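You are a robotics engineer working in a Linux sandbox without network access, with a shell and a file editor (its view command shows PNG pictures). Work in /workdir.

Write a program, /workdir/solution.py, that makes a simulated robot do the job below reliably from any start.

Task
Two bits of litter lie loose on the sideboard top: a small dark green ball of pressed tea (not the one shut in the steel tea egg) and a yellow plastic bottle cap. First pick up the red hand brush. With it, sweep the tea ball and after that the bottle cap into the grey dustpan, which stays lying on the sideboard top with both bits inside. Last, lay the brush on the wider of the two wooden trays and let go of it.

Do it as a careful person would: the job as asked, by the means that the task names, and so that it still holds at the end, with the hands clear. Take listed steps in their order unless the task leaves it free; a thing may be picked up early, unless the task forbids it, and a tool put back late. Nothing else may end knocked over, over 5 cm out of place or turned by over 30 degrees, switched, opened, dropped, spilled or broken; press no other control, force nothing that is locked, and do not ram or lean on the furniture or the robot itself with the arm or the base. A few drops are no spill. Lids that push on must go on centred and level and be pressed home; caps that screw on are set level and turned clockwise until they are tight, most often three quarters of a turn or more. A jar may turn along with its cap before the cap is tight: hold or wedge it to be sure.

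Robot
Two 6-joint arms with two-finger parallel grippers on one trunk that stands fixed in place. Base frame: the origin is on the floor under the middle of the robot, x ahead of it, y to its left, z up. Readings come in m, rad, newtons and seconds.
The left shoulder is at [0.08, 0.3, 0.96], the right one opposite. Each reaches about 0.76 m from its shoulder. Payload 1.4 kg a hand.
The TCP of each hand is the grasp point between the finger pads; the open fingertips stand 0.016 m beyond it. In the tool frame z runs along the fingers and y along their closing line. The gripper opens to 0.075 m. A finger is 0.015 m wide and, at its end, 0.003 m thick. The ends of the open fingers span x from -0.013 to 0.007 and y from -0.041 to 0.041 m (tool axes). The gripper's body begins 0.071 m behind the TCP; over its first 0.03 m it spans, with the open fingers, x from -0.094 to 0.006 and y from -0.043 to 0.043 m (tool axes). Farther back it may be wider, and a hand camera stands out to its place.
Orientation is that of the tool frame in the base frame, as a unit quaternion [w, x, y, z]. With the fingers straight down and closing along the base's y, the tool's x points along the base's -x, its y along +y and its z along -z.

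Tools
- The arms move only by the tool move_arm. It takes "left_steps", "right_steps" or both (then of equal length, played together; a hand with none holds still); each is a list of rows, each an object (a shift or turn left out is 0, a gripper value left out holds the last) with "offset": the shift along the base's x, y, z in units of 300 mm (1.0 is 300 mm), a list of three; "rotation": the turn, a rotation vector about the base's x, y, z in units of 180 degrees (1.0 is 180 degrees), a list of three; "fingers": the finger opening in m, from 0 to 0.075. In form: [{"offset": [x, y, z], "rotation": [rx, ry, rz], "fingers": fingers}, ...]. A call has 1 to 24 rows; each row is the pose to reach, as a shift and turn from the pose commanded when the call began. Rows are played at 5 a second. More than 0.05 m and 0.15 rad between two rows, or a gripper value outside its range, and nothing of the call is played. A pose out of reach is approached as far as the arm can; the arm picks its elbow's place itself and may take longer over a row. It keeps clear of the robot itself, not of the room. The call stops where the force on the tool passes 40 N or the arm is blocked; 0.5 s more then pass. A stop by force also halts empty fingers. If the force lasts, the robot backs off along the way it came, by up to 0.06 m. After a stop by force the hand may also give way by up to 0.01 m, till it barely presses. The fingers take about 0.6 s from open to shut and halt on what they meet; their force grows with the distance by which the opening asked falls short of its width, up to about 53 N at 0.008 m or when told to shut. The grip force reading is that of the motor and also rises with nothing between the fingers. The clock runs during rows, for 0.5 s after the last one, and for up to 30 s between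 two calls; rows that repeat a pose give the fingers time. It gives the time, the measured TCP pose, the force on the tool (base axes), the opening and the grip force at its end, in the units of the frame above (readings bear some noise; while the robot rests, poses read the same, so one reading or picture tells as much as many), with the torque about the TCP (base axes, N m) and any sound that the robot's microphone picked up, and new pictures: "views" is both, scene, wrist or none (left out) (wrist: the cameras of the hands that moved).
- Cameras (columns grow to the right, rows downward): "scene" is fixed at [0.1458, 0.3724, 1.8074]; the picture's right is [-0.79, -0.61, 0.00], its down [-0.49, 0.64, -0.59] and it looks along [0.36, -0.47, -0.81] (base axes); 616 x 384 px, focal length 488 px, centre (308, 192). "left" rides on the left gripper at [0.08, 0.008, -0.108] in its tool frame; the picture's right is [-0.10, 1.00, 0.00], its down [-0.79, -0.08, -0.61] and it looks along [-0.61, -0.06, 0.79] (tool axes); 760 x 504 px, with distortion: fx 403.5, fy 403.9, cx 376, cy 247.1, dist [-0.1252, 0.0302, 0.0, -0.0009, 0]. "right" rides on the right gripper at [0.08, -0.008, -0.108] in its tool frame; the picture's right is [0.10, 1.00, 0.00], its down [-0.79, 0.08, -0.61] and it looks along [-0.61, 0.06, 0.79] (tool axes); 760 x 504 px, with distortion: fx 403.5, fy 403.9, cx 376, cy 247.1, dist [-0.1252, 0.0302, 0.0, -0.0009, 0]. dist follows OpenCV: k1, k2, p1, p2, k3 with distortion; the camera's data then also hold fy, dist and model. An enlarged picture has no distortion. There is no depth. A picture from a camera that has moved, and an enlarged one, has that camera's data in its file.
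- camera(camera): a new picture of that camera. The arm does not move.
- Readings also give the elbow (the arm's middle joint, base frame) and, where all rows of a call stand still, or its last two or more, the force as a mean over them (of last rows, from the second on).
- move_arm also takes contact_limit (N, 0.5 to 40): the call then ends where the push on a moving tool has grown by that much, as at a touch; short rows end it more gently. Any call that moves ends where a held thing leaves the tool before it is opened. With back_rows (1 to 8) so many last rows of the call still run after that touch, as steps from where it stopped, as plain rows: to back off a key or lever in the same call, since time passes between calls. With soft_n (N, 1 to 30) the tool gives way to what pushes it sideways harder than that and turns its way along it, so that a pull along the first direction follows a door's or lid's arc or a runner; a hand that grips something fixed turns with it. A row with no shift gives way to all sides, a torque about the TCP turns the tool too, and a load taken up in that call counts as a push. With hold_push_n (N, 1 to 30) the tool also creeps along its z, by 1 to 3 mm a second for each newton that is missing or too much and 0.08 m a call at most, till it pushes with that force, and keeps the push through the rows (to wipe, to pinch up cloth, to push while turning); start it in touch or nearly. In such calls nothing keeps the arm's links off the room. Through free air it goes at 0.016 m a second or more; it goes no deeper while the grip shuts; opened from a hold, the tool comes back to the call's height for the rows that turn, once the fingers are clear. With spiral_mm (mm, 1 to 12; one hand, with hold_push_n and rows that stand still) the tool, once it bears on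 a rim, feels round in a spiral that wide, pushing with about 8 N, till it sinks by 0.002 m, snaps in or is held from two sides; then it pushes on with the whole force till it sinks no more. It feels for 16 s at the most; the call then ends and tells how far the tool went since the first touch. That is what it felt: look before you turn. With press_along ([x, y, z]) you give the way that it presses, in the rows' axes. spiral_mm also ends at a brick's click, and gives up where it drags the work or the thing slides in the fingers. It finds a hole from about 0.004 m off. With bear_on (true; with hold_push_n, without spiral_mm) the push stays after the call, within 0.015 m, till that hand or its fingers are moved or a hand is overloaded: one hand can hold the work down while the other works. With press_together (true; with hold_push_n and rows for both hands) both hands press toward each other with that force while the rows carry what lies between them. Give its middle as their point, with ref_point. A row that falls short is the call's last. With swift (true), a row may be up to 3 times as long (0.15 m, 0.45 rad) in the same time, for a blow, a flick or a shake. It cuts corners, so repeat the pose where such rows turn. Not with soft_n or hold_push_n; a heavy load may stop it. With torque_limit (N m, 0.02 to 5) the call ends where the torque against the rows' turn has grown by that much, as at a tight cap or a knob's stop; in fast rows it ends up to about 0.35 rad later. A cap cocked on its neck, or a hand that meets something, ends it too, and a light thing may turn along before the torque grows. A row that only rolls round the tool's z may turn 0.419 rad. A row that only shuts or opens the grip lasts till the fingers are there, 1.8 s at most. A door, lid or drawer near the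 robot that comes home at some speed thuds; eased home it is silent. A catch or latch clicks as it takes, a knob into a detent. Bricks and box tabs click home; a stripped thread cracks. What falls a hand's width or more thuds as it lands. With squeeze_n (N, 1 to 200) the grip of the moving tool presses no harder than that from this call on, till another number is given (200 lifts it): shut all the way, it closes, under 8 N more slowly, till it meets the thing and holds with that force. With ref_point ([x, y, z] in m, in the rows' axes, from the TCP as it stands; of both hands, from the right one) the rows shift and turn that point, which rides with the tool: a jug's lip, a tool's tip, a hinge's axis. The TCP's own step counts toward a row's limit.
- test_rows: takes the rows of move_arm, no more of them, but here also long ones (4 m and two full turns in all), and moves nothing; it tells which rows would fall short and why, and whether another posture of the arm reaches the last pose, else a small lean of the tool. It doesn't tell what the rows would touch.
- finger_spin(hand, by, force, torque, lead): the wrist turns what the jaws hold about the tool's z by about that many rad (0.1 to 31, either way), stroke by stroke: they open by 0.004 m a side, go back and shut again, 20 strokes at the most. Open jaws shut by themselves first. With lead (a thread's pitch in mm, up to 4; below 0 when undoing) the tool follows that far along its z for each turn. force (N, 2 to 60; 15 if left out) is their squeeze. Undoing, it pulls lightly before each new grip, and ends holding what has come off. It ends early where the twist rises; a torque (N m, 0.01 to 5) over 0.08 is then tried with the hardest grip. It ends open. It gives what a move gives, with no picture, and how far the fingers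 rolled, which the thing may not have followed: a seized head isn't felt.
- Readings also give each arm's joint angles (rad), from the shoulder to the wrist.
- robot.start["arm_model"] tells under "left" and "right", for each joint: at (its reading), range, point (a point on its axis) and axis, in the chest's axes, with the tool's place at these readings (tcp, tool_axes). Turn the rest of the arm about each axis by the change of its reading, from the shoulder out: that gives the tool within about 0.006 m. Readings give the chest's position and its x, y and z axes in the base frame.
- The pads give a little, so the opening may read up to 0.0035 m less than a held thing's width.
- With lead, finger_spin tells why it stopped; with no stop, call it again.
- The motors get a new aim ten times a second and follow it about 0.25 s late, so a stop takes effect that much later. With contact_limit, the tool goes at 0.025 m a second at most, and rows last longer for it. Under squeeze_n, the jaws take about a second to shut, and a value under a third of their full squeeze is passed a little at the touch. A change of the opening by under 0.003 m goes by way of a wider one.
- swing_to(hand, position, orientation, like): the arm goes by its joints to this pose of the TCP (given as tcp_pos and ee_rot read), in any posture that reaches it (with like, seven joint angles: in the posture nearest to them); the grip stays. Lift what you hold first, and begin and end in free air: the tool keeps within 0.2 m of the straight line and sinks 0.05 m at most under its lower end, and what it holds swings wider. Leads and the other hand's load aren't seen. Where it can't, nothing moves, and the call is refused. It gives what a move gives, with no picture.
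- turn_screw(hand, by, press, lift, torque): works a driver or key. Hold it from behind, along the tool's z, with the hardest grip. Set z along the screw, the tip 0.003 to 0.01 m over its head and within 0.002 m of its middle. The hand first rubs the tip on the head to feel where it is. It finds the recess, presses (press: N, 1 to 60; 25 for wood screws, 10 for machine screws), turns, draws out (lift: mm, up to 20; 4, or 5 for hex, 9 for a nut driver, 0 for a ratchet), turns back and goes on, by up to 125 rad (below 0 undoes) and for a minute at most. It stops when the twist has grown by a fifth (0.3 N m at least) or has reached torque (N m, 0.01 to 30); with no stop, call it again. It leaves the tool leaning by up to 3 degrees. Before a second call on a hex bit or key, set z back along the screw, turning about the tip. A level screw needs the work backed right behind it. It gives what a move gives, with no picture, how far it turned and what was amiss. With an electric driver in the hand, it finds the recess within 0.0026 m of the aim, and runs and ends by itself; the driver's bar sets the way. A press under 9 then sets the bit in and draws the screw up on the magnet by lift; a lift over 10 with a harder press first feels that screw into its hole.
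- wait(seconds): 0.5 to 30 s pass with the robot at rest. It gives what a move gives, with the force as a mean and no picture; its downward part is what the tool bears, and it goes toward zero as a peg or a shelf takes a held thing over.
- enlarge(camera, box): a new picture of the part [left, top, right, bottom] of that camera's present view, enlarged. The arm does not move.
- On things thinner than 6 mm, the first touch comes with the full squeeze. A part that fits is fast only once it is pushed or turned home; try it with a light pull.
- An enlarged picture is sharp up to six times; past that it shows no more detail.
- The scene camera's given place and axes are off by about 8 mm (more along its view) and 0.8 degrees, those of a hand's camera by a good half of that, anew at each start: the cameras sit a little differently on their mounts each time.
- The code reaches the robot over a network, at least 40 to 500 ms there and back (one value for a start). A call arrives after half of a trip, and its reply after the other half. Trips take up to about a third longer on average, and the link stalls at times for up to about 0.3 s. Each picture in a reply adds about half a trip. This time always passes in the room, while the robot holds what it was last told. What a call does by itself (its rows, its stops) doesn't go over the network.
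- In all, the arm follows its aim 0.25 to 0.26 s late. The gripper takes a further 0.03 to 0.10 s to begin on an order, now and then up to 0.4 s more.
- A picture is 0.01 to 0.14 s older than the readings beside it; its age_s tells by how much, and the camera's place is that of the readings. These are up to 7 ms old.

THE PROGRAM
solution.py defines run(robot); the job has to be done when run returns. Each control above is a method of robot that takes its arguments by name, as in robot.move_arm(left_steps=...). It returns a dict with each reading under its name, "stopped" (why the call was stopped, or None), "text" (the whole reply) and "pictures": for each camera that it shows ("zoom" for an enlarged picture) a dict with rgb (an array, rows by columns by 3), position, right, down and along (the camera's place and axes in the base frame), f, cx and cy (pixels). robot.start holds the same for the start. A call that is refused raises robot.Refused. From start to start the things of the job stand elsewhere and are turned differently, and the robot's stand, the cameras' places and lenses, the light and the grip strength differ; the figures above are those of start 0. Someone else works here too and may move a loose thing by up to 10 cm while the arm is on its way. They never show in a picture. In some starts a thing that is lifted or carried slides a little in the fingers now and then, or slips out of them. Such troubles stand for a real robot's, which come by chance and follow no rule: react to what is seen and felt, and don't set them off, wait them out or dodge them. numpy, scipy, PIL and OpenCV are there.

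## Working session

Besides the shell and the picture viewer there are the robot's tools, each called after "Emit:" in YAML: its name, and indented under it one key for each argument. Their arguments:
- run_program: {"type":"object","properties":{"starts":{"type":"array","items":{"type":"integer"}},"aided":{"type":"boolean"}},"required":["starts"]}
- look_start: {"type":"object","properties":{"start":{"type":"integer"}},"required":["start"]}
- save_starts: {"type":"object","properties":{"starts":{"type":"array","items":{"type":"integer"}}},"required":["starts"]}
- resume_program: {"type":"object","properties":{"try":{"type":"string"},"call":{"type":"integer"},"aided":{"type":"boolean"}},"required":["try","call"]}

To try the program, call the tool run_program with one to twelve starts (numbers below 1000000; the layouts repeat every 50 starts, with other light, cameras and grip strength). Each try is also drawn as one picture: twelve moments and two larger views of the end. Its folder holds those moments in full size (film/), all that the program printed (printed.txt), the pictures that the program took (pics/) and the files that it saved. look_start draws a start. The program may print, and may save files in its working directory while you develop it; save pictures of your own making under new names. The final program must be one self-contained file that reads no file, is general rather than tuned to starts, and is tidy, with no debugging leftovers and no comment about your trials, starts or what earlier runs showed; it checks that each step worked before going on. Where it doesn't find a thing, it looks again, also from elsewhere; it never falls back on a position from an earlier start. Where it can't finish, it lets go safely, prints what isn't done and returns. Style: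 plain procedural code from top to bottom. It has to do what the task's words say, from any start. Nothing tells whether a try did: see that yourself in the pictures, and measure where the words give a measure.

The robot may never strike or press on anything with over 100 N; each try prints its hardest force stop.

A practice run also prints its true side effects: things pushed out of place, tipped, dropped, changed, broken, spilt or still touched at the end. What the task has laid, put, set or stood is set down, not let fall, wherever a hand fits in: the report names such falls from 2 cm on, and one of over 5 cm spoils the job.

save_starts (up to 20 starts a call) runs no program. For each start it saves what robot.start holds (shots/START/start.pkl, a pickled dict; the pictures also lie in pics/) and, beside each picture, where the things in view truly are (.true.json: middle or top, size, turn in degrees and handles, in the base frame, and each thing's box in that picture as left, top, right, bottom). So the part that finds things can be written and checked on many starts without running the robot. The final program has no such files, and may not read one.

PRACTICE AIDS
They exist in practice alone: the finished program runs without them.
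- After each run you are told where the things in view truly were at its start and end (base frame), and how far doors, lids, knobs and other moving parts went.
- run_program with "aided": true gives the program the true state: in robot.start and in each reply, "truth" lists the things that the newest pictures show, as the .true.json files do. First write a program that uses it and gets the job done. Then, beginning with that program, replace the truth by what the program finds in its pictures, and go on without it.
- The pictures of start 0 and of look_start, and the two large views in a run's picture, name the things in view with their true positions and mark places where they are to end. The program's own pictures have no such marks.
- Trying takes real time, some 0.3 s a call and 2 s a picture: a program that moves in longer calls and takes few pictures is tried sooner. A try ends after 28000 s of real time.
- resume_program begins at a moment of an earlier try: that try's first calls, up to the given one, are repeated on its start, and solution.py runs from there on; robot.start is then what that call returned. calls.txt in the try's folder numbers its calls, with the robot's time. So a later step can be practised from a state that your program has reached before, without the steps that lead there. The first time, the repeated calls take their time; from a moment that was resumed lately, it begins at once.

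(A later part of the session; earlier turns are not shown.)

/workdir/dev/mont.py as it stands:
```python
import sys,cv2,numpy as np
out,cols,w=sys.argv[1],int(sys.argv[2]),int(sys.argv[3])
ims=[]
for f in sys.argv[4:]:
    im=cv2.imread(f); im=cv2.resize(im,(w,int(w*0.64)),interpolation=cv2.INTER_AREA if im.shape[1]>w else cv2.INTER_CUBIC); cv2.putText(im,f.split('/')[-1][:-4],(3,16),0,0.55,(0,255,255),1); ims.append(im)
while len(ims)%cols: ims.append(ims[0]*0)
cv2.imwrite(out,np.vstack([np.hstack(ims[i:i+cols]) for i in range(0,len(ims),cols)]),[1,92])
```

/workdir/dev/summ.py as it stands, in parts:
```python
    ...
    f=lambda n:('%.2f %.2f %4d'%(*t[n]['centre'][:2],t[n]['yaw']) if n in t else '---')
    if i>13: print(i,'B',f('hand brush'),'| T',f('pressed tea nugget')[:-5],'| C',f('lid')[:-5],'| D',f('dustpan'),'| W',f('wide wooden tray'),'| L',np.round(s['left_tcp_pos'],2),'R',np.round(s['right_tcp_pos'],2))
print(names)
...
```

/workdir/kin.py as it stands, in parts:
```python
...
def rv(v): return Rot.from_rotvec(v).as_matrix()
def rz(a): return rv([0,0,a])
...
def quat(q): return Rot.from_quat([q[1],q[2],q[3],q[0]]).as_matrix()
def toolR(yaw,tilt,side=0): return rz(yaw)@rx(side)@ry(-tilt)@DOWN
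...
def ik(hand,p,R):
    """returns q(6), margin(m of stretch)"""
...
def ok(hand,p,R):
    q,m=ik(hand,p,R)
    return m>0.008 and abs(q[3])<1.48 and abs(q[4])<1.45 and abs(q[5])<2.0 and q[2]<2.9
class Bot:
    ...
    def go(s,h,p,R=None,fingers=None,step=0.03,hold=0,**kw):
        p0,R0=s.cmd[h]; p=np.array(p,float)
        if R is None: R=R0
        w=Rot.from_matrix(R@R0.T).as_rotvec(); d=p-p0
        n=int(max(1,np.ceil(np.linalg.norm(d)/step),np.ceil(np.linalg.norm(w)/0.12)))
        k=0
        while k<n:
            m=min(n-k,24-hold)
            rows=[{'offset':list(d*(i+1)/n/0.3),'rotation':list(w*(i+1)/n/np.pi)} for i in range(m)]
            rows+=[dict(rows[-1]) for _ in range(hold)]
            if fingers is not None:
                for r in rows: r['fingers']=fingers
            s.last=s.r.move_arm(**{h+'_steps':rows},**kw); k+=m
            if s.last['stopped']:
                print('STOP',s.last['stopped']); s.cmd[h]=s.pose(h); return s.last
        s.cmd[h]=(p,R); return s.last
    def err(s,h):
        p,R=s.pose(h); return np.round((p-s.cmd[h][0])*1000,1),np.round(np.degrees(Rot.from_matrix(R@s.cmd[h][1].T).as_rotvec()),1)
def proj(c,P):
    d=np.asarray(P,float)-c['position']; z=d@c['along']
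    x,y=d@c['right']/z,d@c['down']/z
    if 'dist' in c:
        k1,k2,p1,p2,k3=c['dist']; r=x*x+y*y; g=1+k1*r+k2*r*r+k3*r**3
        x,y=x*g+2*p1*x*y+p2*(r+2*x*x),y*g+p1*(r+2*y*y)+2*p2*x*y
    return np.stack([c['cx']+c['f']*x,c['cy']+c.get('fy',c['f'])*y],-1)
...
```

View /workdir/dev/a.jpg

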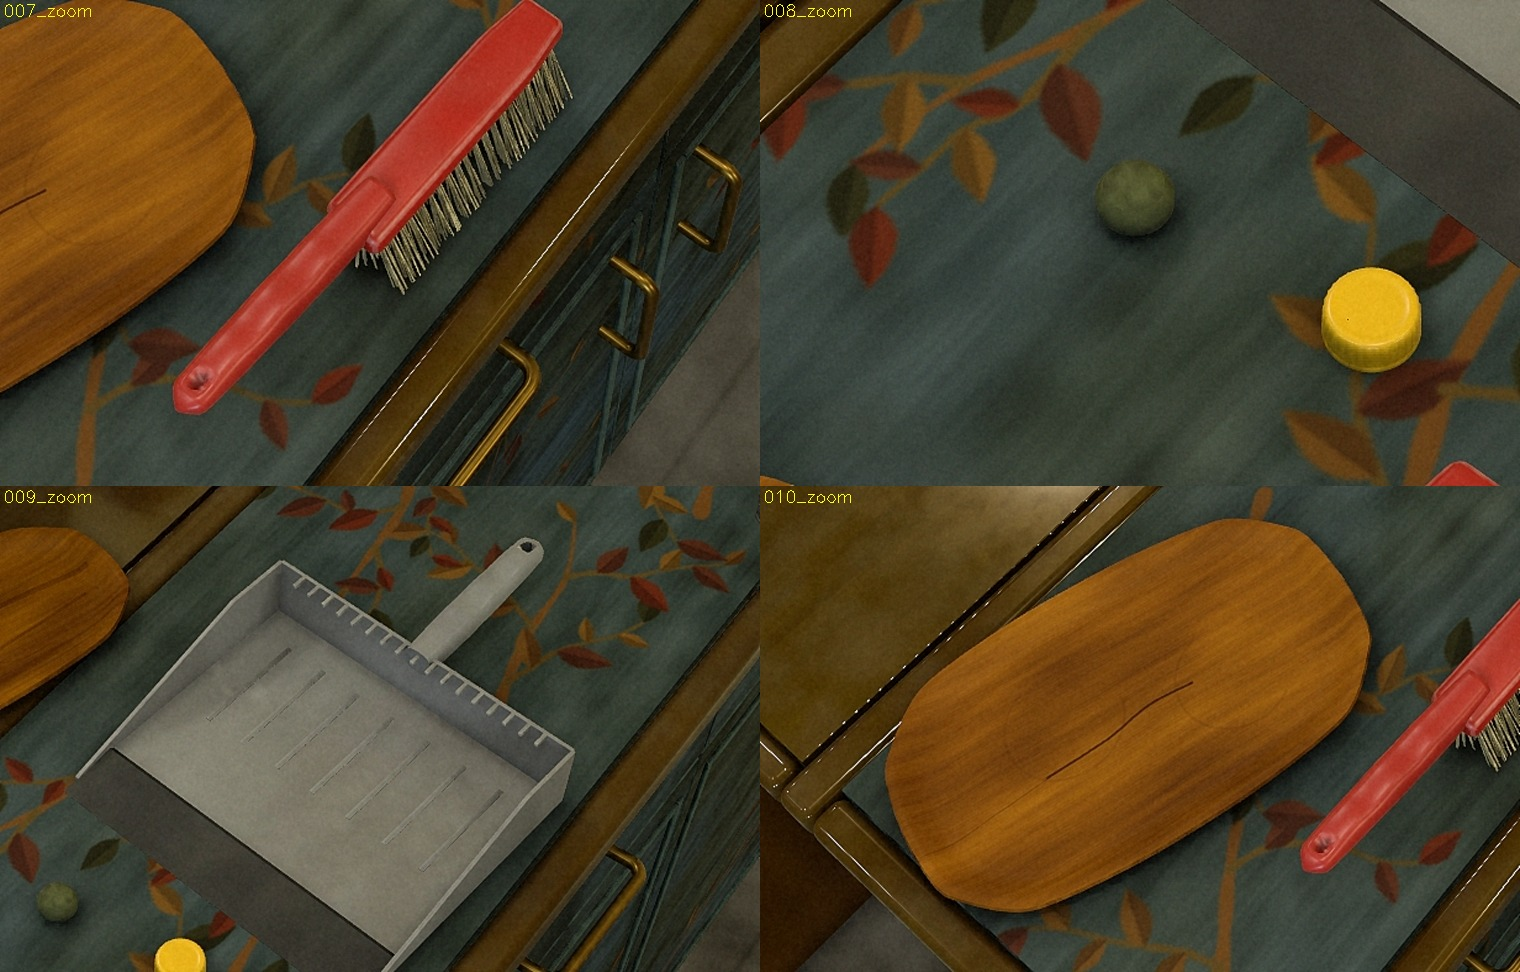

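View /workdir/dev/b.jpg

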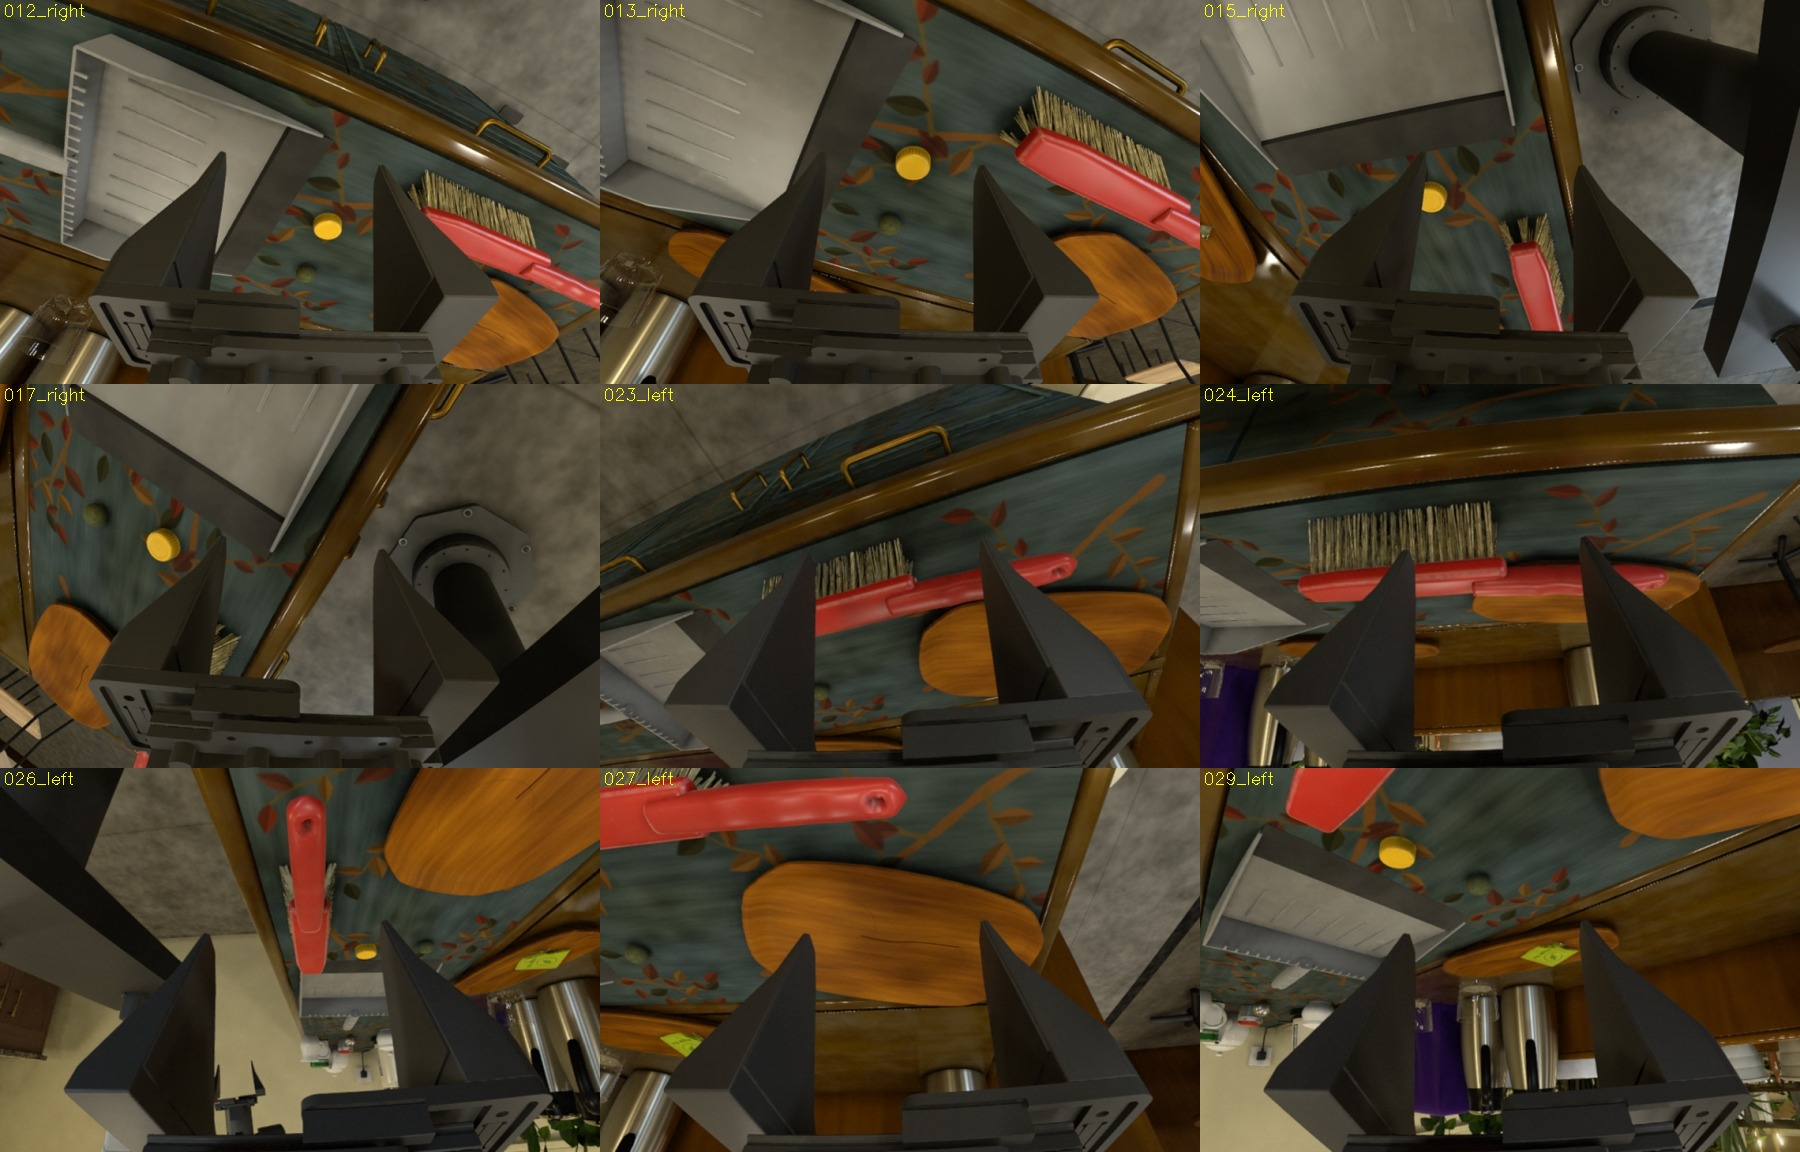

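```bash
cd /workdir; cat > vis.py <<'E'
import numpy as np, cv2
from scipy.optimize import least_squares
from kin import *
def grid(x0,x1,y0,y1,z,res=0.001):
    X,Y=np.meshgrid(np.arange(x1,x0,-res),np.arange(y1,y0,-res),indexing='ij')
    return np.stack([X,Y,np.full_like(X,z)],-1)
def warp(c,G,img=None):
    uv=proj(c,G).astype(np.float32)-0.5
    d=G-c['position']; bad=(d@c['along'])<0.55*np.linalg.norm(d,axis=-1); uv[bad]=-10
    return cv2.remap(c['rgb'] if img is None else img,uv[...,0],uv[...,1],cv2.INTER_LINEAR)
def ray(c,uv):
    uv=np.asarray(uv,float); K=np.array([[c['f'],0,c['cx']],[0,c.get('fy',c['f']),c['cy']],[0,0,1]])
    n=cv2.undistortPoints(uv.reshape(-1,1,2),K,np.array(c.get('dist',np.zeros(5)),float)).reshape(uv.shape)
    return n[...,:1]*c['right']+n[...,1:]*c['down']+c['along']
def back(c,uv,z):
    d=ray(c,uv); return c['position']+d*((z-c['position'][2])/d[...,2:])
def moved(c,x,pivot):
    R=rv(x[3:]); d=dict(c)
    d['position']=pivot+R@(c['position']-pivot)+x[:3]
    for k in('right','down','along'): d[k]=R@c[k]
    return d
def warm(im):
    f=cv2.GaussianBlur(im.astype(np.float32),(0,0),1.0)+6
    return np.log(f[...,0]/f[...,2])
def register(c,pivot,ref,G,x=None,verbose=False):
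    x=np.zeros(6) if x is None else x
    A=warm(ref)
    for S,h in((45,20),(12,14),(5,12)):
        cc=moved(c,x,pivot); o=warp(cc,G); B=warm(o); valid=o.sum(-1)>0
        P=[];U=[]
        for i in range(h+S,A.shape[0]-h-S,10):
            for j in range(h+S,A.shape[1]-h-S,10):
                if not valid[i-h:i+h+1,j-h:j+h+1].all(): continue
                t=B[i-h:i+h+1,j-h:j+h+1]
                if t.std()<0.15: continue
                m=cv2.matchTemplate(A[i-h-S:i+h+S+1,j-h-S:j+h+S+1],t,cv2.TM_CCOEFF_NORMED)
                _,v,_,(b,a)=cv2.minMaxLoc(m)
                if v<0.85 or min(a,b)<3 or max(a,b)>2*S-3: continue
                ring=m[a-3:a+4,b-3:b+4].copy(); ring[1:-1,1:-1]=-1
                if ring.max()>v-0.05: continue
                da=0.5*(m[a-1,b]-m[a+1,b])/(m[a-1,b]-2*v+m[a+1,b]); db=0.5*(m[a,b-1]-m[a,b+1])/(m[a,b-1]-2*v+m[a,b+1])
                P.append(G[i,j]-0.001*np.array([a+da-S,b+db-S,0])); U.append(proj(cc,G[i,j]))
        if len(P)<6: return None
        P=np.array(P);U=np.array(U)
        f=lambda x:np.r_[(proj(moved(c,x,pivot),P)-U).ravel(),x[:3]/0.02,x[3:]/0.1]
        x=least_squares(f,x,loss='soft_l1',f_scale=2).x
        x=least_squares(f,x,loss='cauchy',f_scale=1.5).x
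        e=np.linalg.norm(proj(moved(c,x,pivot),P)-U,axis=1)
    return x,len(P),(e<2).sum(),np.median(e)
E
cat > dev/reg1.py <<'E'
import sys; sys.path.insert(0,'/workdir')
from vis import *
import pickle
np.set_printoptions(suppress=True,precision=4,linewidth=160)
L=pickle.load(open('runs/004_start0/log.pkl','rb'))
G=grid(0.3,0.8,-0.6,0.45,0.85)
ref=warp(L[5]['pictures']['zoom'],G)
for k in(4,3,1,2):
    o=warp(L[k]['pictures']['zoom'],G); m=cv2.erode((o.sum(-1)>0).astype(np.uint8),np.ones((5,5)))>0; ref[m]=o[m]
cv2.imwrite('dev/a.jpg',ref[...,::-1])
c=L[2]['pictures']['zoom']; s=616/760
print('cap top',back(c,[(1371-760)*s,305*384/486],0.863),'tea',back(c,[(1135-760)*s,197*384/486],0.859))
for r in L[6:]:
    for h,c in r['pictures'].items():
        p=np.array(r[h+'_tcp_pos']); R=quat(r[h+'_ee_rot'])
        o=register(c,p,ref,G)
        if o: x=o[0]; print(h,p,np.round(r[h+'_joint angles'],2)[[0,1,3,4,5,6]],'dp',np.round(x[:3]*1e3,1),'rot base',np.round(np.degrees(x[3:]),1),'tool',np.round(np.degrees(R.T@x[3:]),1),np.round(o[1:],1))
        else: print(h,p,None)
E
time python3 dev/reg1.py
```

```text
cap top [ 0.5319 -0.1328  0.863 ] tea [ 0.6195 -0.1207  0.859 ]
right [ 0.3802 -0.1993  1.0002] [0.3  0.42 1.23 1.48 1.57 0.01] dp [  5.  -21.4  13. ] rot base [-4.4  0.9  0.2] tool [ 4.   2.1 -0.2] [140.  138.    0.3]
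right [ 0.4492 -0.1503  0.9786] [0.36 0.7  0.87 1.47 1.57 0.06] dp [  4.1 -20.9  10.8] rot base [-4.6  1.  -0.2] tool [ 4.1  2.3 -0.2] [153.  149.    0.3]
right [ 0.421  -0.199   0.9939] [ 0.36  0.54  1.08  1.52  1.57 -0.83] dp [ 12.7 -23.2  14.5] rot base [-4.9  0.4  0.2] tool [ 1.4  4.7 -0.2] [129.  126.    0.2]
right [ 0.4179 -0.1965  0.9947] [ 0.36  0.54  1.07  1.52  1.57 -0.73] dp [ 11.6 -23.9  14.3] rot base [-4.8  0.5  0.2] tool [ 1.8  4.4 -0.2] [111.  111.    0.2]
right [ 0.3788 -0.2272  0.9573] [ 0.44 -0.1   2.1   0.78  1.73 -1.47] dp [ 12.8 -24.4  14.1] rot base [-4.5  0.1 -1.3] tool [-1.5  4.4 -0.6] [126.  124.    0.2]
right [ 0.2973 -0.2469  0.9787] [ 0.39  0.02  1.82  1.5   1.55 -1.8 ] dp [ 32.5 -24.9  24.4] rot base [-4.2  3.   1.9] tool [-5.   2.  -1.2] [16.  16.   0.4]
right [ 0.3803 -0.1465  0.9916] [ 0.52  0.05  1.76  1.13  1.5  -2.05] dp [ 26.  -21.6  13.1] rot base [-4.4  1.3 -0.5] tool [-4.4  1.3  0.1] [43.  41.   0.4]
right [ 0.2437 -0.4602  1.0036] None
left [0.35   0.1022 1.0011] [0.56 0.49 1.13 1.52 1.57 0.27] dp [ 9.2 -4.7 -5.6] rot base [0.4 1.8 1. ] tool [ 0.1  1.8 -1. ] [128.  123.    0.2]
left [0.3403 0.0807 0.957 ] [0.74 0.11 1.81 0.85 1.9  0.67] dp [11.1 -2.3 -9.3] rot base [0.6 2.1 0.4] tool [-0.7  2.1 -0.1] [73.  72.   0.3]
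left [0.4384 0.1987 1.0024] [ 0.16  0.42  1.22  1.41  1.08 -1.39] dp [ 9.5 -9.6 -3. ] rot base [0.2 1.8 0.6] tool [ 1.3  0.2 -1.4] [79.  77.   0.3]
left [0.48   0.2    1.0029] [0.22 0.68 0.81 1.45 1.61 0.22] dp [ 9.9 -5.7 -5.7] rot base [-0.6  2.   0.8] tool [ 0.4  2.  -0.9] [127.  122.    0.2]
left [0.5016 0.0045 1.0054] [ 0.58  0.69  0.86  0.99  1.51 -0.09] dp [12.9 -5.9 -9.9] rot base [0.8 2.2 0.3] tool [ 0.4  2.2 -0.7] [135.  132.    0.2]
real	0m20.258s
user	0m19.232s
sys	0m1.073s
```

View /workdir/dev/a.jpg

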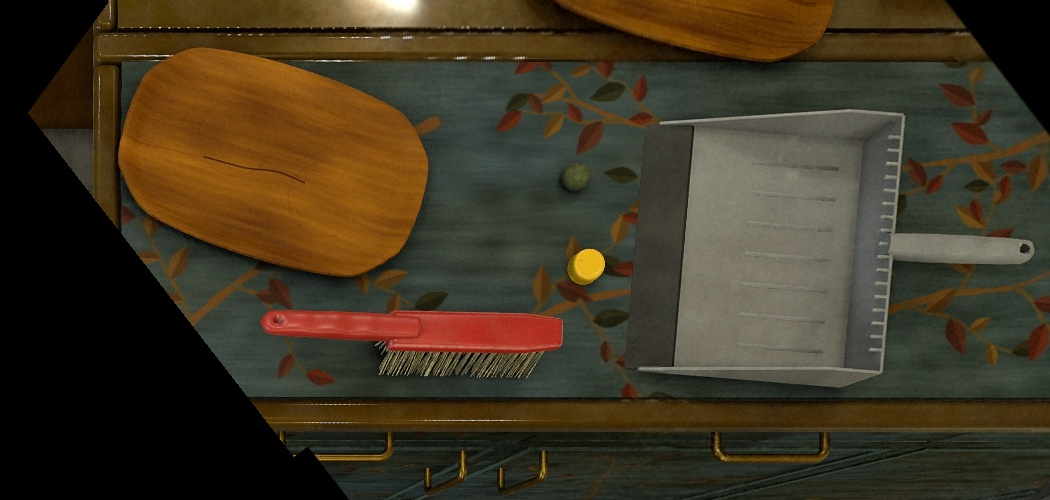

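```bash
cd /workdir; cat > dev/geom.py <<'E'
import sys; sys.path.insert(0,'/workdir')
from vis import *
import pickle
np.set_printoptions(suppress=True,precision=4,linewidth=160)
L=pickle.load(open('runs/004_start0/log.pkl','rb'))
G=grid(0.3,0.8,-0.6,0.45,0.85)
Z=[None]+[L[k]['pictures']['zoom'] for k in range(1,6)]
c=Z[2]; s=616/760
uv=np.array([[(1371-760)*s,305*384/486],[(1135-760)*s,197*384/486]]); P=np.array([[.52,-.12,.863],[.607,-.108,.859]])
x=least_squares(lambda x:np.r_[(proj(moved(c,x,c['position']),P)-uv).ravel()/2,x[:3]/0.006,x[3:]/0.01],np.zeros(6)).x; print(x)
Z=[None]+[moved(z,x,z['position']) for z in Z[1:]]
ref=warp(Z[5],G)
for k in(4,3,1,2):
    o=warp(Z[k],G); m=cv2.erode((o.sum(-1)>0).astype(np.uint8),np.ones((5,5)))>0; ref[m]=o[m]
C=[]
for r in L[6:]:
    for h,c in r['pictures'].items():
        p=np.array(r[h+'_tcp_pos']); o=register(c,p,ref,G); C.append(moved(c,o[0],p) if o else None)
pickle.dump((Z,C),open('dev/cams0.pkl','wb'))
E
python3 dev/geom.py; cat > dev/geom2.py <<'E'
import sys; sys.path.insert(0,'/workdir')
from vis import *
import pickle
Z,C=pickle.load(open('dev/cams0.pkl','rb'))
def view(c,o,a,b,ar,br,k=2.5):
    A,B=np.meshgrid(np.arange(ar[0],ar[1],1/k),np.arange(br[1],br[0],-1/k))
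    im=warp(c,np.array(o)+A[...,None]*a/1e3+B[...,None]*b/1e3)[...,::-1]
    im=np.clip(im*1.4,0,255).astype(np.uint8)
    for v in range(ar[0],ar[1],10):
        for w in range(br[0],br[1],10): cv2.circle(im,(int((v-ar[0])*k),int((br[1]-w)*k)),1 if v%50==0 or w==0 else 0,(255,255,0),-1)
        if v%50==0: cv2.putText(im,str(v),(int((v-ar[0])*k)-8,12),0,0.4,(0,255,255))
    return im
R=rz(np.radians(-91)); o=np.array([0.441,0.07,0.85]); e=R.T
a=[view(C[9],o-0.016*e[1],e[0],e[2],(-170,170),(-10,100)),view(Z[1],o+[0,0,.072],e[0],e[1],(-170,170),(-50,40)),view(C[1],o,e[0],e[1],(-170,170),(-50,40)),view(C[11],o+[0,0,.068],e[0],e[1],(-170,170),(-40,40))]
R=rz(np.radians(85)); o=np.array([0.528,-0.342,0.85]); e=R.T; o=o+0.1715*e[0]
b=[view(C[0],o+0.12*e[1],e[0],e[2],(-300,40),(-10,80)),view(Z[3],o,e[0],e[1],(-300,40),(-140,140))]
cv2.imwrite('dev/a.png',np.hstack([np.vstack(a),np.vstack(b)]))
E
python3 dev/geom2.py
```

```text
[-0.0022  0.0021 -0.0014  0.0076  0.0062 -0.0014]/workdir/vis.py:8: RuntimeWarning: overflow encountered in cast
  uv=proj(c,G).astype(np.float32)-0.5
```

View /workdir/dev/a.png

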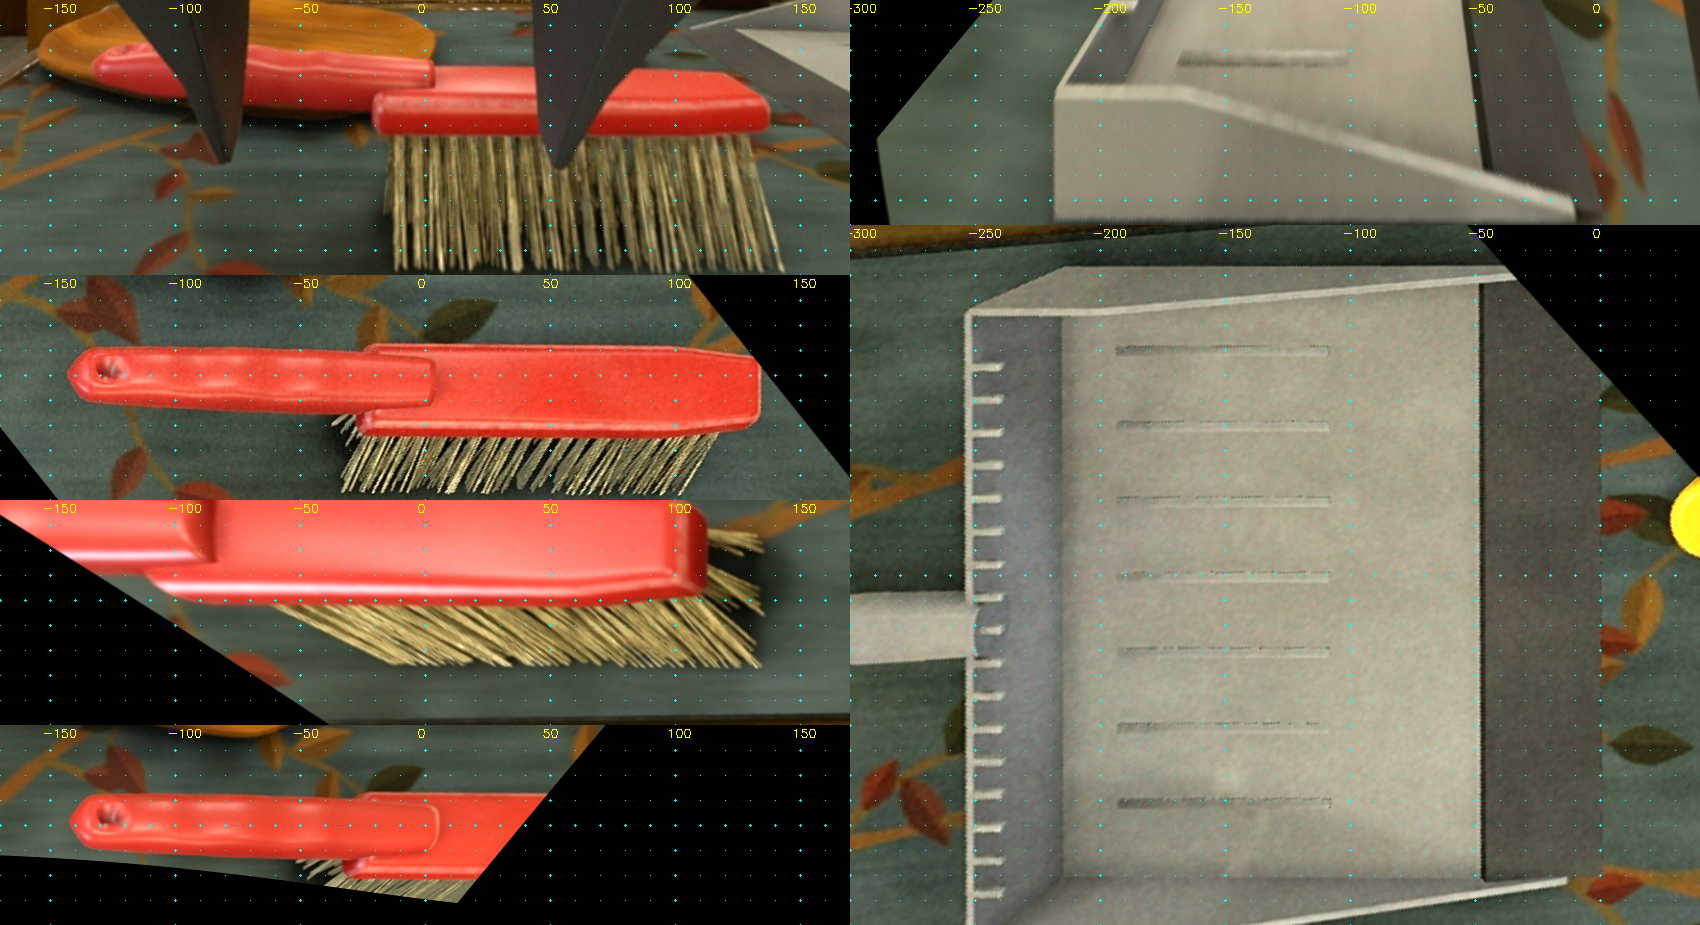

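```bash
cd /workdir; python3 - <<'E'
s=open('kin.py').read()
s=s.replace("if s.last['stopped']:\n                print('STOP',s.last['stopped'])","if s.last['stopped'] or 'out of reach' in s.last['text']:\n                print('STOP',s.last['stopped'],[l for l in s.last['text'].split('\\n') if 'reach' in l])")
open('kin.py','w').write(s)
E
cat > solution.py <<'E'
import sys; sys.path.insert(0,'/workdir')
import numpy as np, pickle, os
from kin import *
def run(robot):
    b=Bot(robot); log=[]
    def rep(tag,r,h='left'):
        log.append((tag,r)); T={t['name']:t for t in r['truth']}
        f=lambda n:(T[n]['centre'],T[n]['yaw'],T[n]['tilt']) if n in T else None
        print(tag,r[h+'_tcp_pos'],b.err(h)[0],'F',r.get(h+'_mean force'),'w',r[h+'_width'],'B',f('hand brush'),T['hand brush']['foot_top_z'],'C',f('lid'),'T',f('pressed tea nugget'),'D',f('dustpan'))
        return T
    for h,s in(('left',1),('right',-1)):
        p,R=b.cmd[h]; b.go(h,p+[0,0,0.11])
    b.go('right',[0.3,-0.35,1.02],toolR(0.5,0.1))
    T={t['name']:t for t in robot.start['truth']}
    gx=-0.06; tilt=0.65
    def at(c,yaw,z,x=0.0): return np.array([c[0],c[1],0.85+0.064+z])+rz(yaw)@[gx-x,0,0]+[0.002,-0.007,0.006],toolR(yaw,tilt)
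    B=T['hand brush']; yaw=np.radians(B['yaw'])
    b.go('left',*at(B['centre'],yaw,0.075))
    rep('pre',b.go('left',*at(B['centre'],yaw,0),step=0.015,hold=2,views='both'))
    rep('grip',b.go('left',*at(B['centre'],yaw,0),fingers=0,hold=4,views='both'))
    rep('lift',b.go('left',*at(B['centre'],yaw,0.04),step=0.01,hold=2,views='both'))
    yaw=-0.35
    rep('over',b.go('left',*at([0.55,-0.04],yaw,0.04,0.064),step=0.015,hold=2,views='both'))
    for z in (0.02,0.012,0.008,0.004,0,-0.005,-0.01,0.004):
        rep('z%.3f'%z,b.go('left',*at([0.55,-0.04],yaw,z,0.064),step=0.005,hold=3,views='both' if z==0.004 else 'scene'))
    for y in (-0.1,-0.13,-0.15,-0.17,-0.19,-0.22,-0.25):
        print(ok('left',*at([0.54,y],yaw,z,0.064)))
        rep('y%.3f'%y,b.go('left',*at([0.54,y],yaw,z,0.064),step=0.008,hold=3,views='both'))
    pickle.dump(log,open('log.pkl','wb'))
E
```

```text
(no output)
```

Emit:
run_program:
  starts: [0]
  aided: true

```text
start 0: the program ran to its end; ended at 49 s after 23 calls; force stops 0; side effects: hand brush is still touched; picture: runs/005_start0/film.png
truly, at the start (base frame, m): hand brush middle [0.441, 0.07, 0.889], turned -91.0 degrees; pressed tea nugget middle [0.607, -0.108, 0.859], turned -28.0 degrees; dustpan middle [0.528, -0.342, 0.882], turned 85.0 degrees; lid middle [0.52, -0.12, 0.856], turned -90.0 degrees; wide wooden tray middle [0.617, 0.19, 0.859], turned -108.0 degrees; middle left sideboard drawer middle [0.537, -0.389, 0.715], slid to 0.0 (shut 0.0, open 0.32); far left sideboard drawer middle [0.537, 0.094, 0.715], slid to 0.0 (shut 0.0, open 0.32)
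truly, at the end (base frame, m): hand brush middle [0.495, -0.169, 0.889], turned -19.0 degrees; pressed tea nugget middle [0.582, -0.218, 0.861], turned -63.0 degrees; dustpan middle [0.532, -0.381, 0.882], turned 89.0 degrees; lid middle [0.511, -0.195, 0.858], turned -129.0 degrees; wide wooden tray middle [0.617, 0.19, 0.859], turned -108.0 degrees; middle left sideboard drawer middle [0.537, -0.389, 0.715], slid to 0.0 (shut 0.0, open 0.32); far left sideboard drawer middle [0.537, 0.094, 0.715], slid to 0.0 (shut 0.0, open 0.32); narrow wooden tray middle [0.802, -0.207, 0.859], turned -105.0 degrees; torn wrapper scrap middle [0.809, -0.145, 0.86], its own corners [[0.812, -0.157, 0.858], [0.793, -0.149, 0.858], [0.805, -0.142, 0.861], [0.822, -0.132, 0.858]], 100% lying open; empty tea wrapper middle [0.829, -0.181, 0.862], its own corners [[0.799, -0.169, 0.858], [0.806, -0.22, 0.862], [0.875, -0.202, 0.87], [0.859, -0.138, 0.861]], 100% lying open
truly, parts that move: middle left sideboard drawer slides from 0 (shut) to 320 (open) mm: 0 at the start, 0 to 0 on the way, 0 at the end; far left sideboard drawer slides from 0 (shut) to 320 (open) mm: 0 at the start, 0 to 0 on the way, 0 at the end
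z-0.010 [0.4418, -0.0097, 0.93] [ 6.3 -5.2 20. ] F [1.44, -1.23, 7.39] w 0.0218 B ([0.498, -0.024, 0.889], -21.0, 1) [0.848, 0.929] C ([0.52, -0.12, 0.856], -90.0, 0) T ([0.607, -0.108, 0.859], -28.0, 0) D ([0.528, -0.342, 0.882], 85.0, 0)
z0.004 [0.4406, -0.008, 0.9313] [ 5.1 -3.5  7.3] F [-2.06, 2.17, -1.14] w 0.0218 B ([0.497, -0.022, 0.889], -21.0, 0) [0.85, 0.928] C ([0.52, -0.12, 0.856], -90.0, 0) T ([0.607, -0.108, 0.859], -28.0, 0) D ([0.528, -0.342, 0.882], 85.0, 0)
True
y-0.100 [0.4338, -0.0592, 0.9328] [8.3 5.3 8.8] F [-4.11, 6.51, -1.02] w 0.0218 B ([0.492, -0.069, 0.889], -19.0, 2) [0.85, 0.929] C ([0.52, -0.12, 0.856], -90.0, 0) T ([0.604, -0.126, 0.859], -34.0, 0) D ([0.528, -0.342, 0.882], 85.0, 0)
True
y-0.130 [0.4337, -0.0898, 0.9331] [8.2 4.7 9.1] F [-3.62, 6.5, -0.91] w 0.0218 B ([0.493, -0.099, 0.889], -19.0, 2) [0.85, 0.929] C ([0.517, -0.135, 0.856], -98.0, 0) T ([0.599, -0.155, 0.859], -50.0, 0) D ([0.528, -0.342, 0.882], 85.0, 0)
True
y-0.150 [0.4328, -0.1101, 0.9337] [7.3 4.4 9.7] F [-4.99, 8.52, -1.26] w 0.0218 B ([0.492, -0.12, 0.889], -19.0, 2) [0.85, 0.929] C ([0.513, -0.153, 0.857], -102.0, 0) T ([0.592, -0.173, 0.86], -63.0, 6) D ([0.528, -0.342, 0.882], 85.0, 0)
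True
y-0.170 [0.4331, -0.125, 0.9346] [ 7.6  9.5 10.6] F [-5.35, 9.32, -0.97] w 0.0218 B ([0.493, -0.133, 0.89], -19.0, 3) [0.849, 0.93] C ([0.514, -0.158, 0.858], -107.0, 5) T ([0.591, -0.183, 0.86], -65.0, 10) D ([0.529, -0.345, 0.882], 86.0, 0)
True
y-0.190 [0.435, -0.1455, 0.9345] [ 9.5  9.  10.5] F [-4.6, 9.32, -1.83] w 0.0218 B ([0.496, -0.153, 0.889], -19.0, 3) [0.849, 0.929] C ([0.514, -0.18, 0.858], -118.0, 5) T ([0.587, -0.204, 0.86], -63.0, 10) D ([0.531, -0.368, 0.882], 88.0, 0)
False
STOP None ["left hand out of reach, approached as far as the arm can: row 3 (row 3: the arm can't take that pose from this posture; short by 0.007 m and 0.0 rad)"]
y-0.220 [0.4349, -0.1617, 0.9346] [0. 0. 0.] F None w 0.0218 B ([0.496, -0.169, 0.889], -19.0, 3) [0.849, 0.929] C ([0.511, -0.194, 0.858], -129.0, 6) T ([0.582, -0.218, 0.861], -63.0, 10) D ([0.532, -0.381, 0.882], 89.0, 0)
False
STOP None ["left hand out of reach, approached as far as the arm can: row 1 (row 1: the arm can't take that pose from this posture; short by 0.006 m and 0.0 rad)"]
y-0.250 [0.4347, -0.1621, 0.9345] [0. 0. 0.] F None w 0.0218 B ([0.495, -0.169, 0.889], -19.0, 3) [0.849, 0.929] C ([0.511, -0.195, 0.858], -129.0, 6) T ([0.582, -0.218, 0.861], -63.0, 10) D ([0.532, -0.381, 0.882], 89.0, 0)
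```

```bash
cd /workdir; cut -d'C' -f1 runs/005_start0/printed.txt | head -11; ls runs/005_start0/pics | grep png | tr '\n' ' '; p=runs/005_start0/pics; f=($(ls $p/*_left.png)); g=($(ls $p/*_scene.png)); python3 dev/mont.py dev/b.jpg 3 600 ${f[1]} ${f[2]} ${f[5]} ${f[10]} ${g[2]} ${g[17]}
```

```text
pre [0.4455, 0.1239, 0.9271] [1.5 0.9 7.1] F [-0.62, 0.37, 1.67] w 0.075 B ([0.441, 0.07, 0.889], -91.0, 0) [0.85, 0.928] 
grip [0.445, 0.1246, 0.9257] [1.  1.6 5.7] F [-1.54, 0.18, 0.82] w 0.0218 B ([0.442, 0.069, 0.889], -91.0, 1) [0.85, 0.928] 
lift [0.44, 0.1303, 0.9487] [ -4.    7.3 -11.3] F [-2.35, 0.7, -3.77] w 0.0218 B ([0.436, 0.076, 0.909], -91.0, 3) [0.865, 0.954] 
over [0.4271, 0.0021, 0.9482] [ -8.4   6.6 -11.8] F [-5.23, 5.81, -4.59] w 0.0218 B ([0.479, -0.011, 0.901], -21.0, 5) [0.849, 0.952] 
z0.020 [0.4323, -0.0019, 0.942] [-3.2  2.6  2. ] F [0.17, 0.08, 1.4] w 0.0218 B ([0.486, -0.015, 0.896], -21.0, 3) [0.849, 0.943] 
z0.012 [0.4357, -0.0041, 0.9383] [0.2 0.4 6.3] F [-0.15, 0.12, 1.9] w 0.0218 B ([0.49, -0.018, 0.894], -21.0, 2) [0.85, 0.938] 
z0.008 [0.4371, -0.0055, 0.936] [ 1.6 -1.   8. ] F [-0.5, 0.48, 2.02] w 0.0218 B ([0.492, -0.019, 0.892], -21.0, 2) [0.85, 0.935] 
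z0.004 [0.4383, -0.0066, 0.9342] [ 2.8 -2.1 10.2] F [0.17, 0.44, 2.65] w 0.0218 B ([0.494, -0.02, 0.891], -21.0, 1) [0.85, 0.932] 
z0.000 [0.4398, -0.0081, 0.9322] [ 4.3 -3.6 12.2] F [-0.13, 0.94, 2.87] w 0.0218 B ([0.496, -0.022, 0.89], -21.0, 0) [0.85, 0.929] 
z-0.005 [0.4409, -0.0085, 0.9309] [ 5.4 -4.  15.9] F [1.46, -1.15, 5.89] w 0.0218 B ([0.497, -0.023, 0.889], -21.0, 0) [0.849, 0.928] 
z-0.010 [0.4418, -0.0097, 0.93] [ 6.3 -5.2 20. ] F [1.44, -1.23, 7.39] w 0.0218 B ([0.498, -0.024, 0.889], -21.0, 1) [0.848, 0.929] 
000_left.png 000_right.png 000_scene.png 006_left.png 006_scene.png 007_left.png 007_scene.png 008_left.png 008_scene.png 009_left.png 009_scene.png 010_scene.png 011_scene.png 012_scene.png 013_left.png 013_scene.png 014_scene.png 015_scene.png 016_scene.png 017_left.png 017_scene.png 018_left.png 018_scene.png 019_left.png 019_scene.png 020_left.png 020_scene.png 021_left.png 021_scene.png 022_left.png 022_scene.png 023_left.png 023_scene.png 024_left.png 024_scene.png 
```

View /workdir/dev/b.jpg

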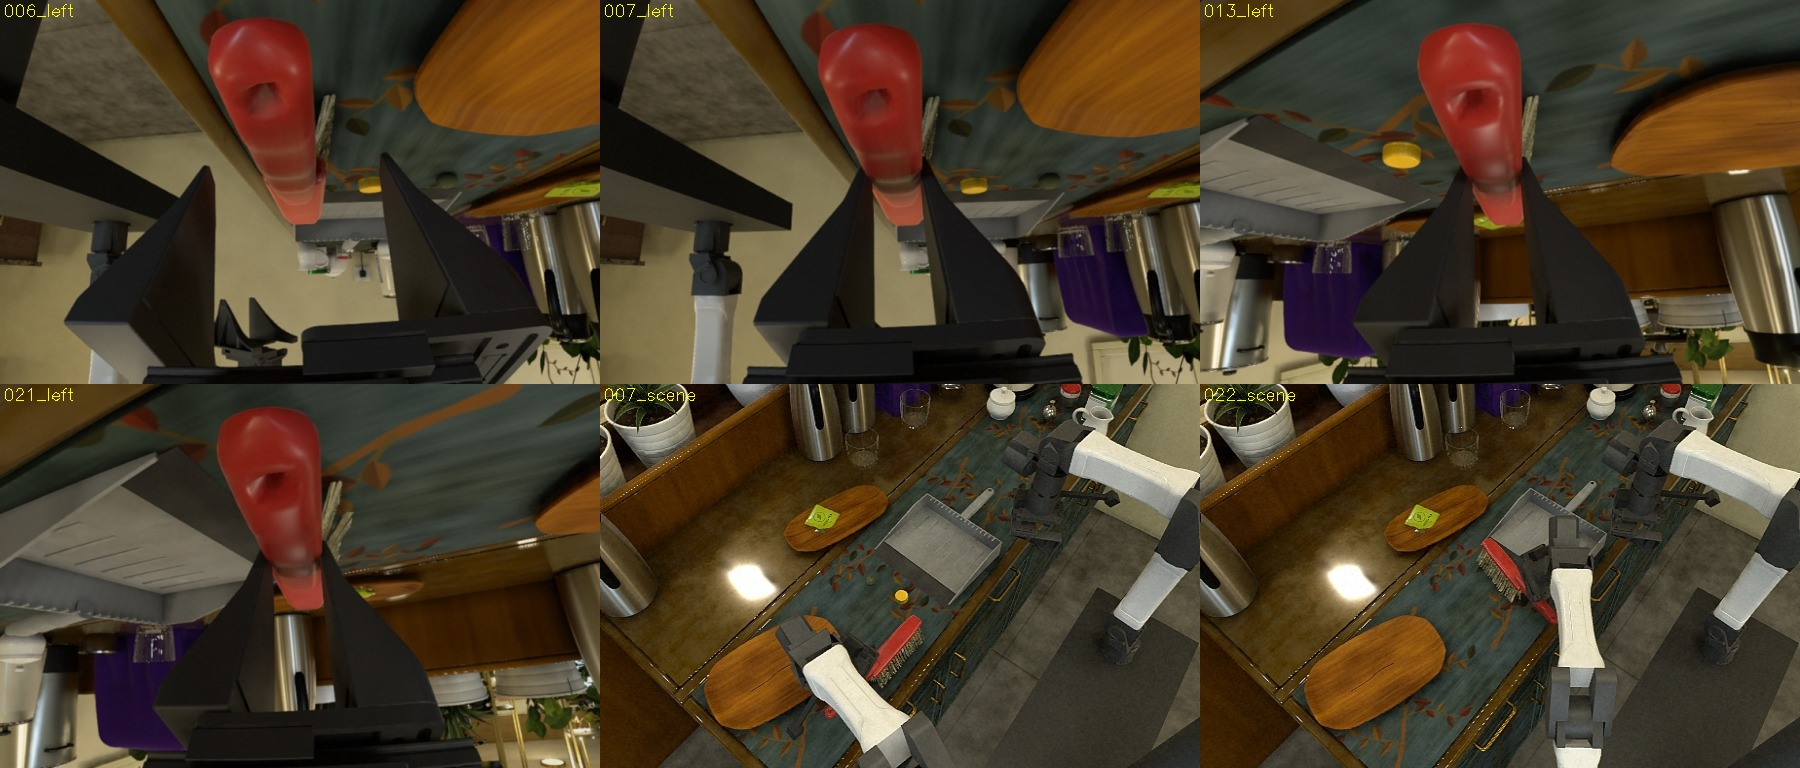

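```bash
cd /workdir; cat >> kin.py <<'E'
def qread(r,h): return ik(h,np.array(r[h+'_tcp_pos']),quat(r[h+'_ee_rot']))[0]
def report(b,log,tag,r,h='left'):
    log.append((tag,r,b.cmd[h])); T={t['name']:t for t in r['truth']}
    D=T['dustpan']; Rd=rz(np.radians(D['yaw'])); M=np.array(D['centre'])+0.1715*Rd[:,0]; M[2]=0.85
    f=lambda n:('%4d %4d %3d y%d t%d'%(*(Rd.T@(np.array(T[n]['centre'])-M)*1e3).round(),T[n]['yaw'],T[n]['tilt']) if n in T else None)
    dq=np.round((qread(r,h)-ik(h,*b.cmd[h])[0])*1e3).astype(int)
    print('%-7s'%tag,b.err(h)[0].round().astype(int),dq,'B',f('hand brush'),'f',round(T['hand brush']['foot_top_z'][0]*1e3-850),'|C',f('lid'),'|T',f('pressed tea nugget'),'|D',D['centre'][:2],D['yaw'])
    return T
E
cat > solution.py <<'E'
import sys; sys.path.insert(0,'/workdir')
import numpy as np, pickle, os
from kin import *
def run(robot):
    b=Bot(robot); log=[]
    rep=lambda t,r:report(b,log,t,r)
    for h,s in(('left',1),('right',-1)):
        p,R=b.cmd[h]; b.go(h,p+[0,0,0.11])
    b.go('right',[0.3,-0.35,1.02],toolR(0.5,0.1))
    T={t['name']:t for t in robot.start['truth']}
    gx=-0.07; tilt=0.65
    def at(c,yaw,z,x=0.0): return np.array([c[0],c[1],0.85+0.06+z])+rz(yaw)@[gx-x,0,0],toolR(yaw,tilt)
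    B=T['hand brush']; yaw=np.radians(B['yaw'])
    b.go('left',*at(B['centre'],yaw,0.075))
    rep('pre',b.go('left',*at(B['centre'],yaw,0),step=0.015,hold=2,views='both'))
    rep('grip',b.go('left',*at(B['centre'],yaw,0),fingers=0,hold=4,views='both'))
    rep('lift',b.go('left',*at(B['centre'],yaw,0.07),step=0.01,hold=2,views='both'))
    yaw=-0.35
    rep('over',b.go('left',*at([0.66,0.10],yaw,0.07,0.064),step=0.015,hold=2,views='both'))
    for z in (0.03,0.015,0.01):
        rep('z%.3f'%z,b.go('left',*at([0.66,0.10],yaw,z,0.064),step=0.005,hold=3,views='scene'))
    for y in (0.0,-0.04,-0.06,-0.08,-0.1,-0.12,-0.14):
        rep('y%.3f'%y,b.go('left',*at([0.625,y],yaw,z,0.064),step=0.008,hold=3,views='scene'))
    pickle.dump(log,open('log.pkl','wb'))
E
```

```text
(no output)
```

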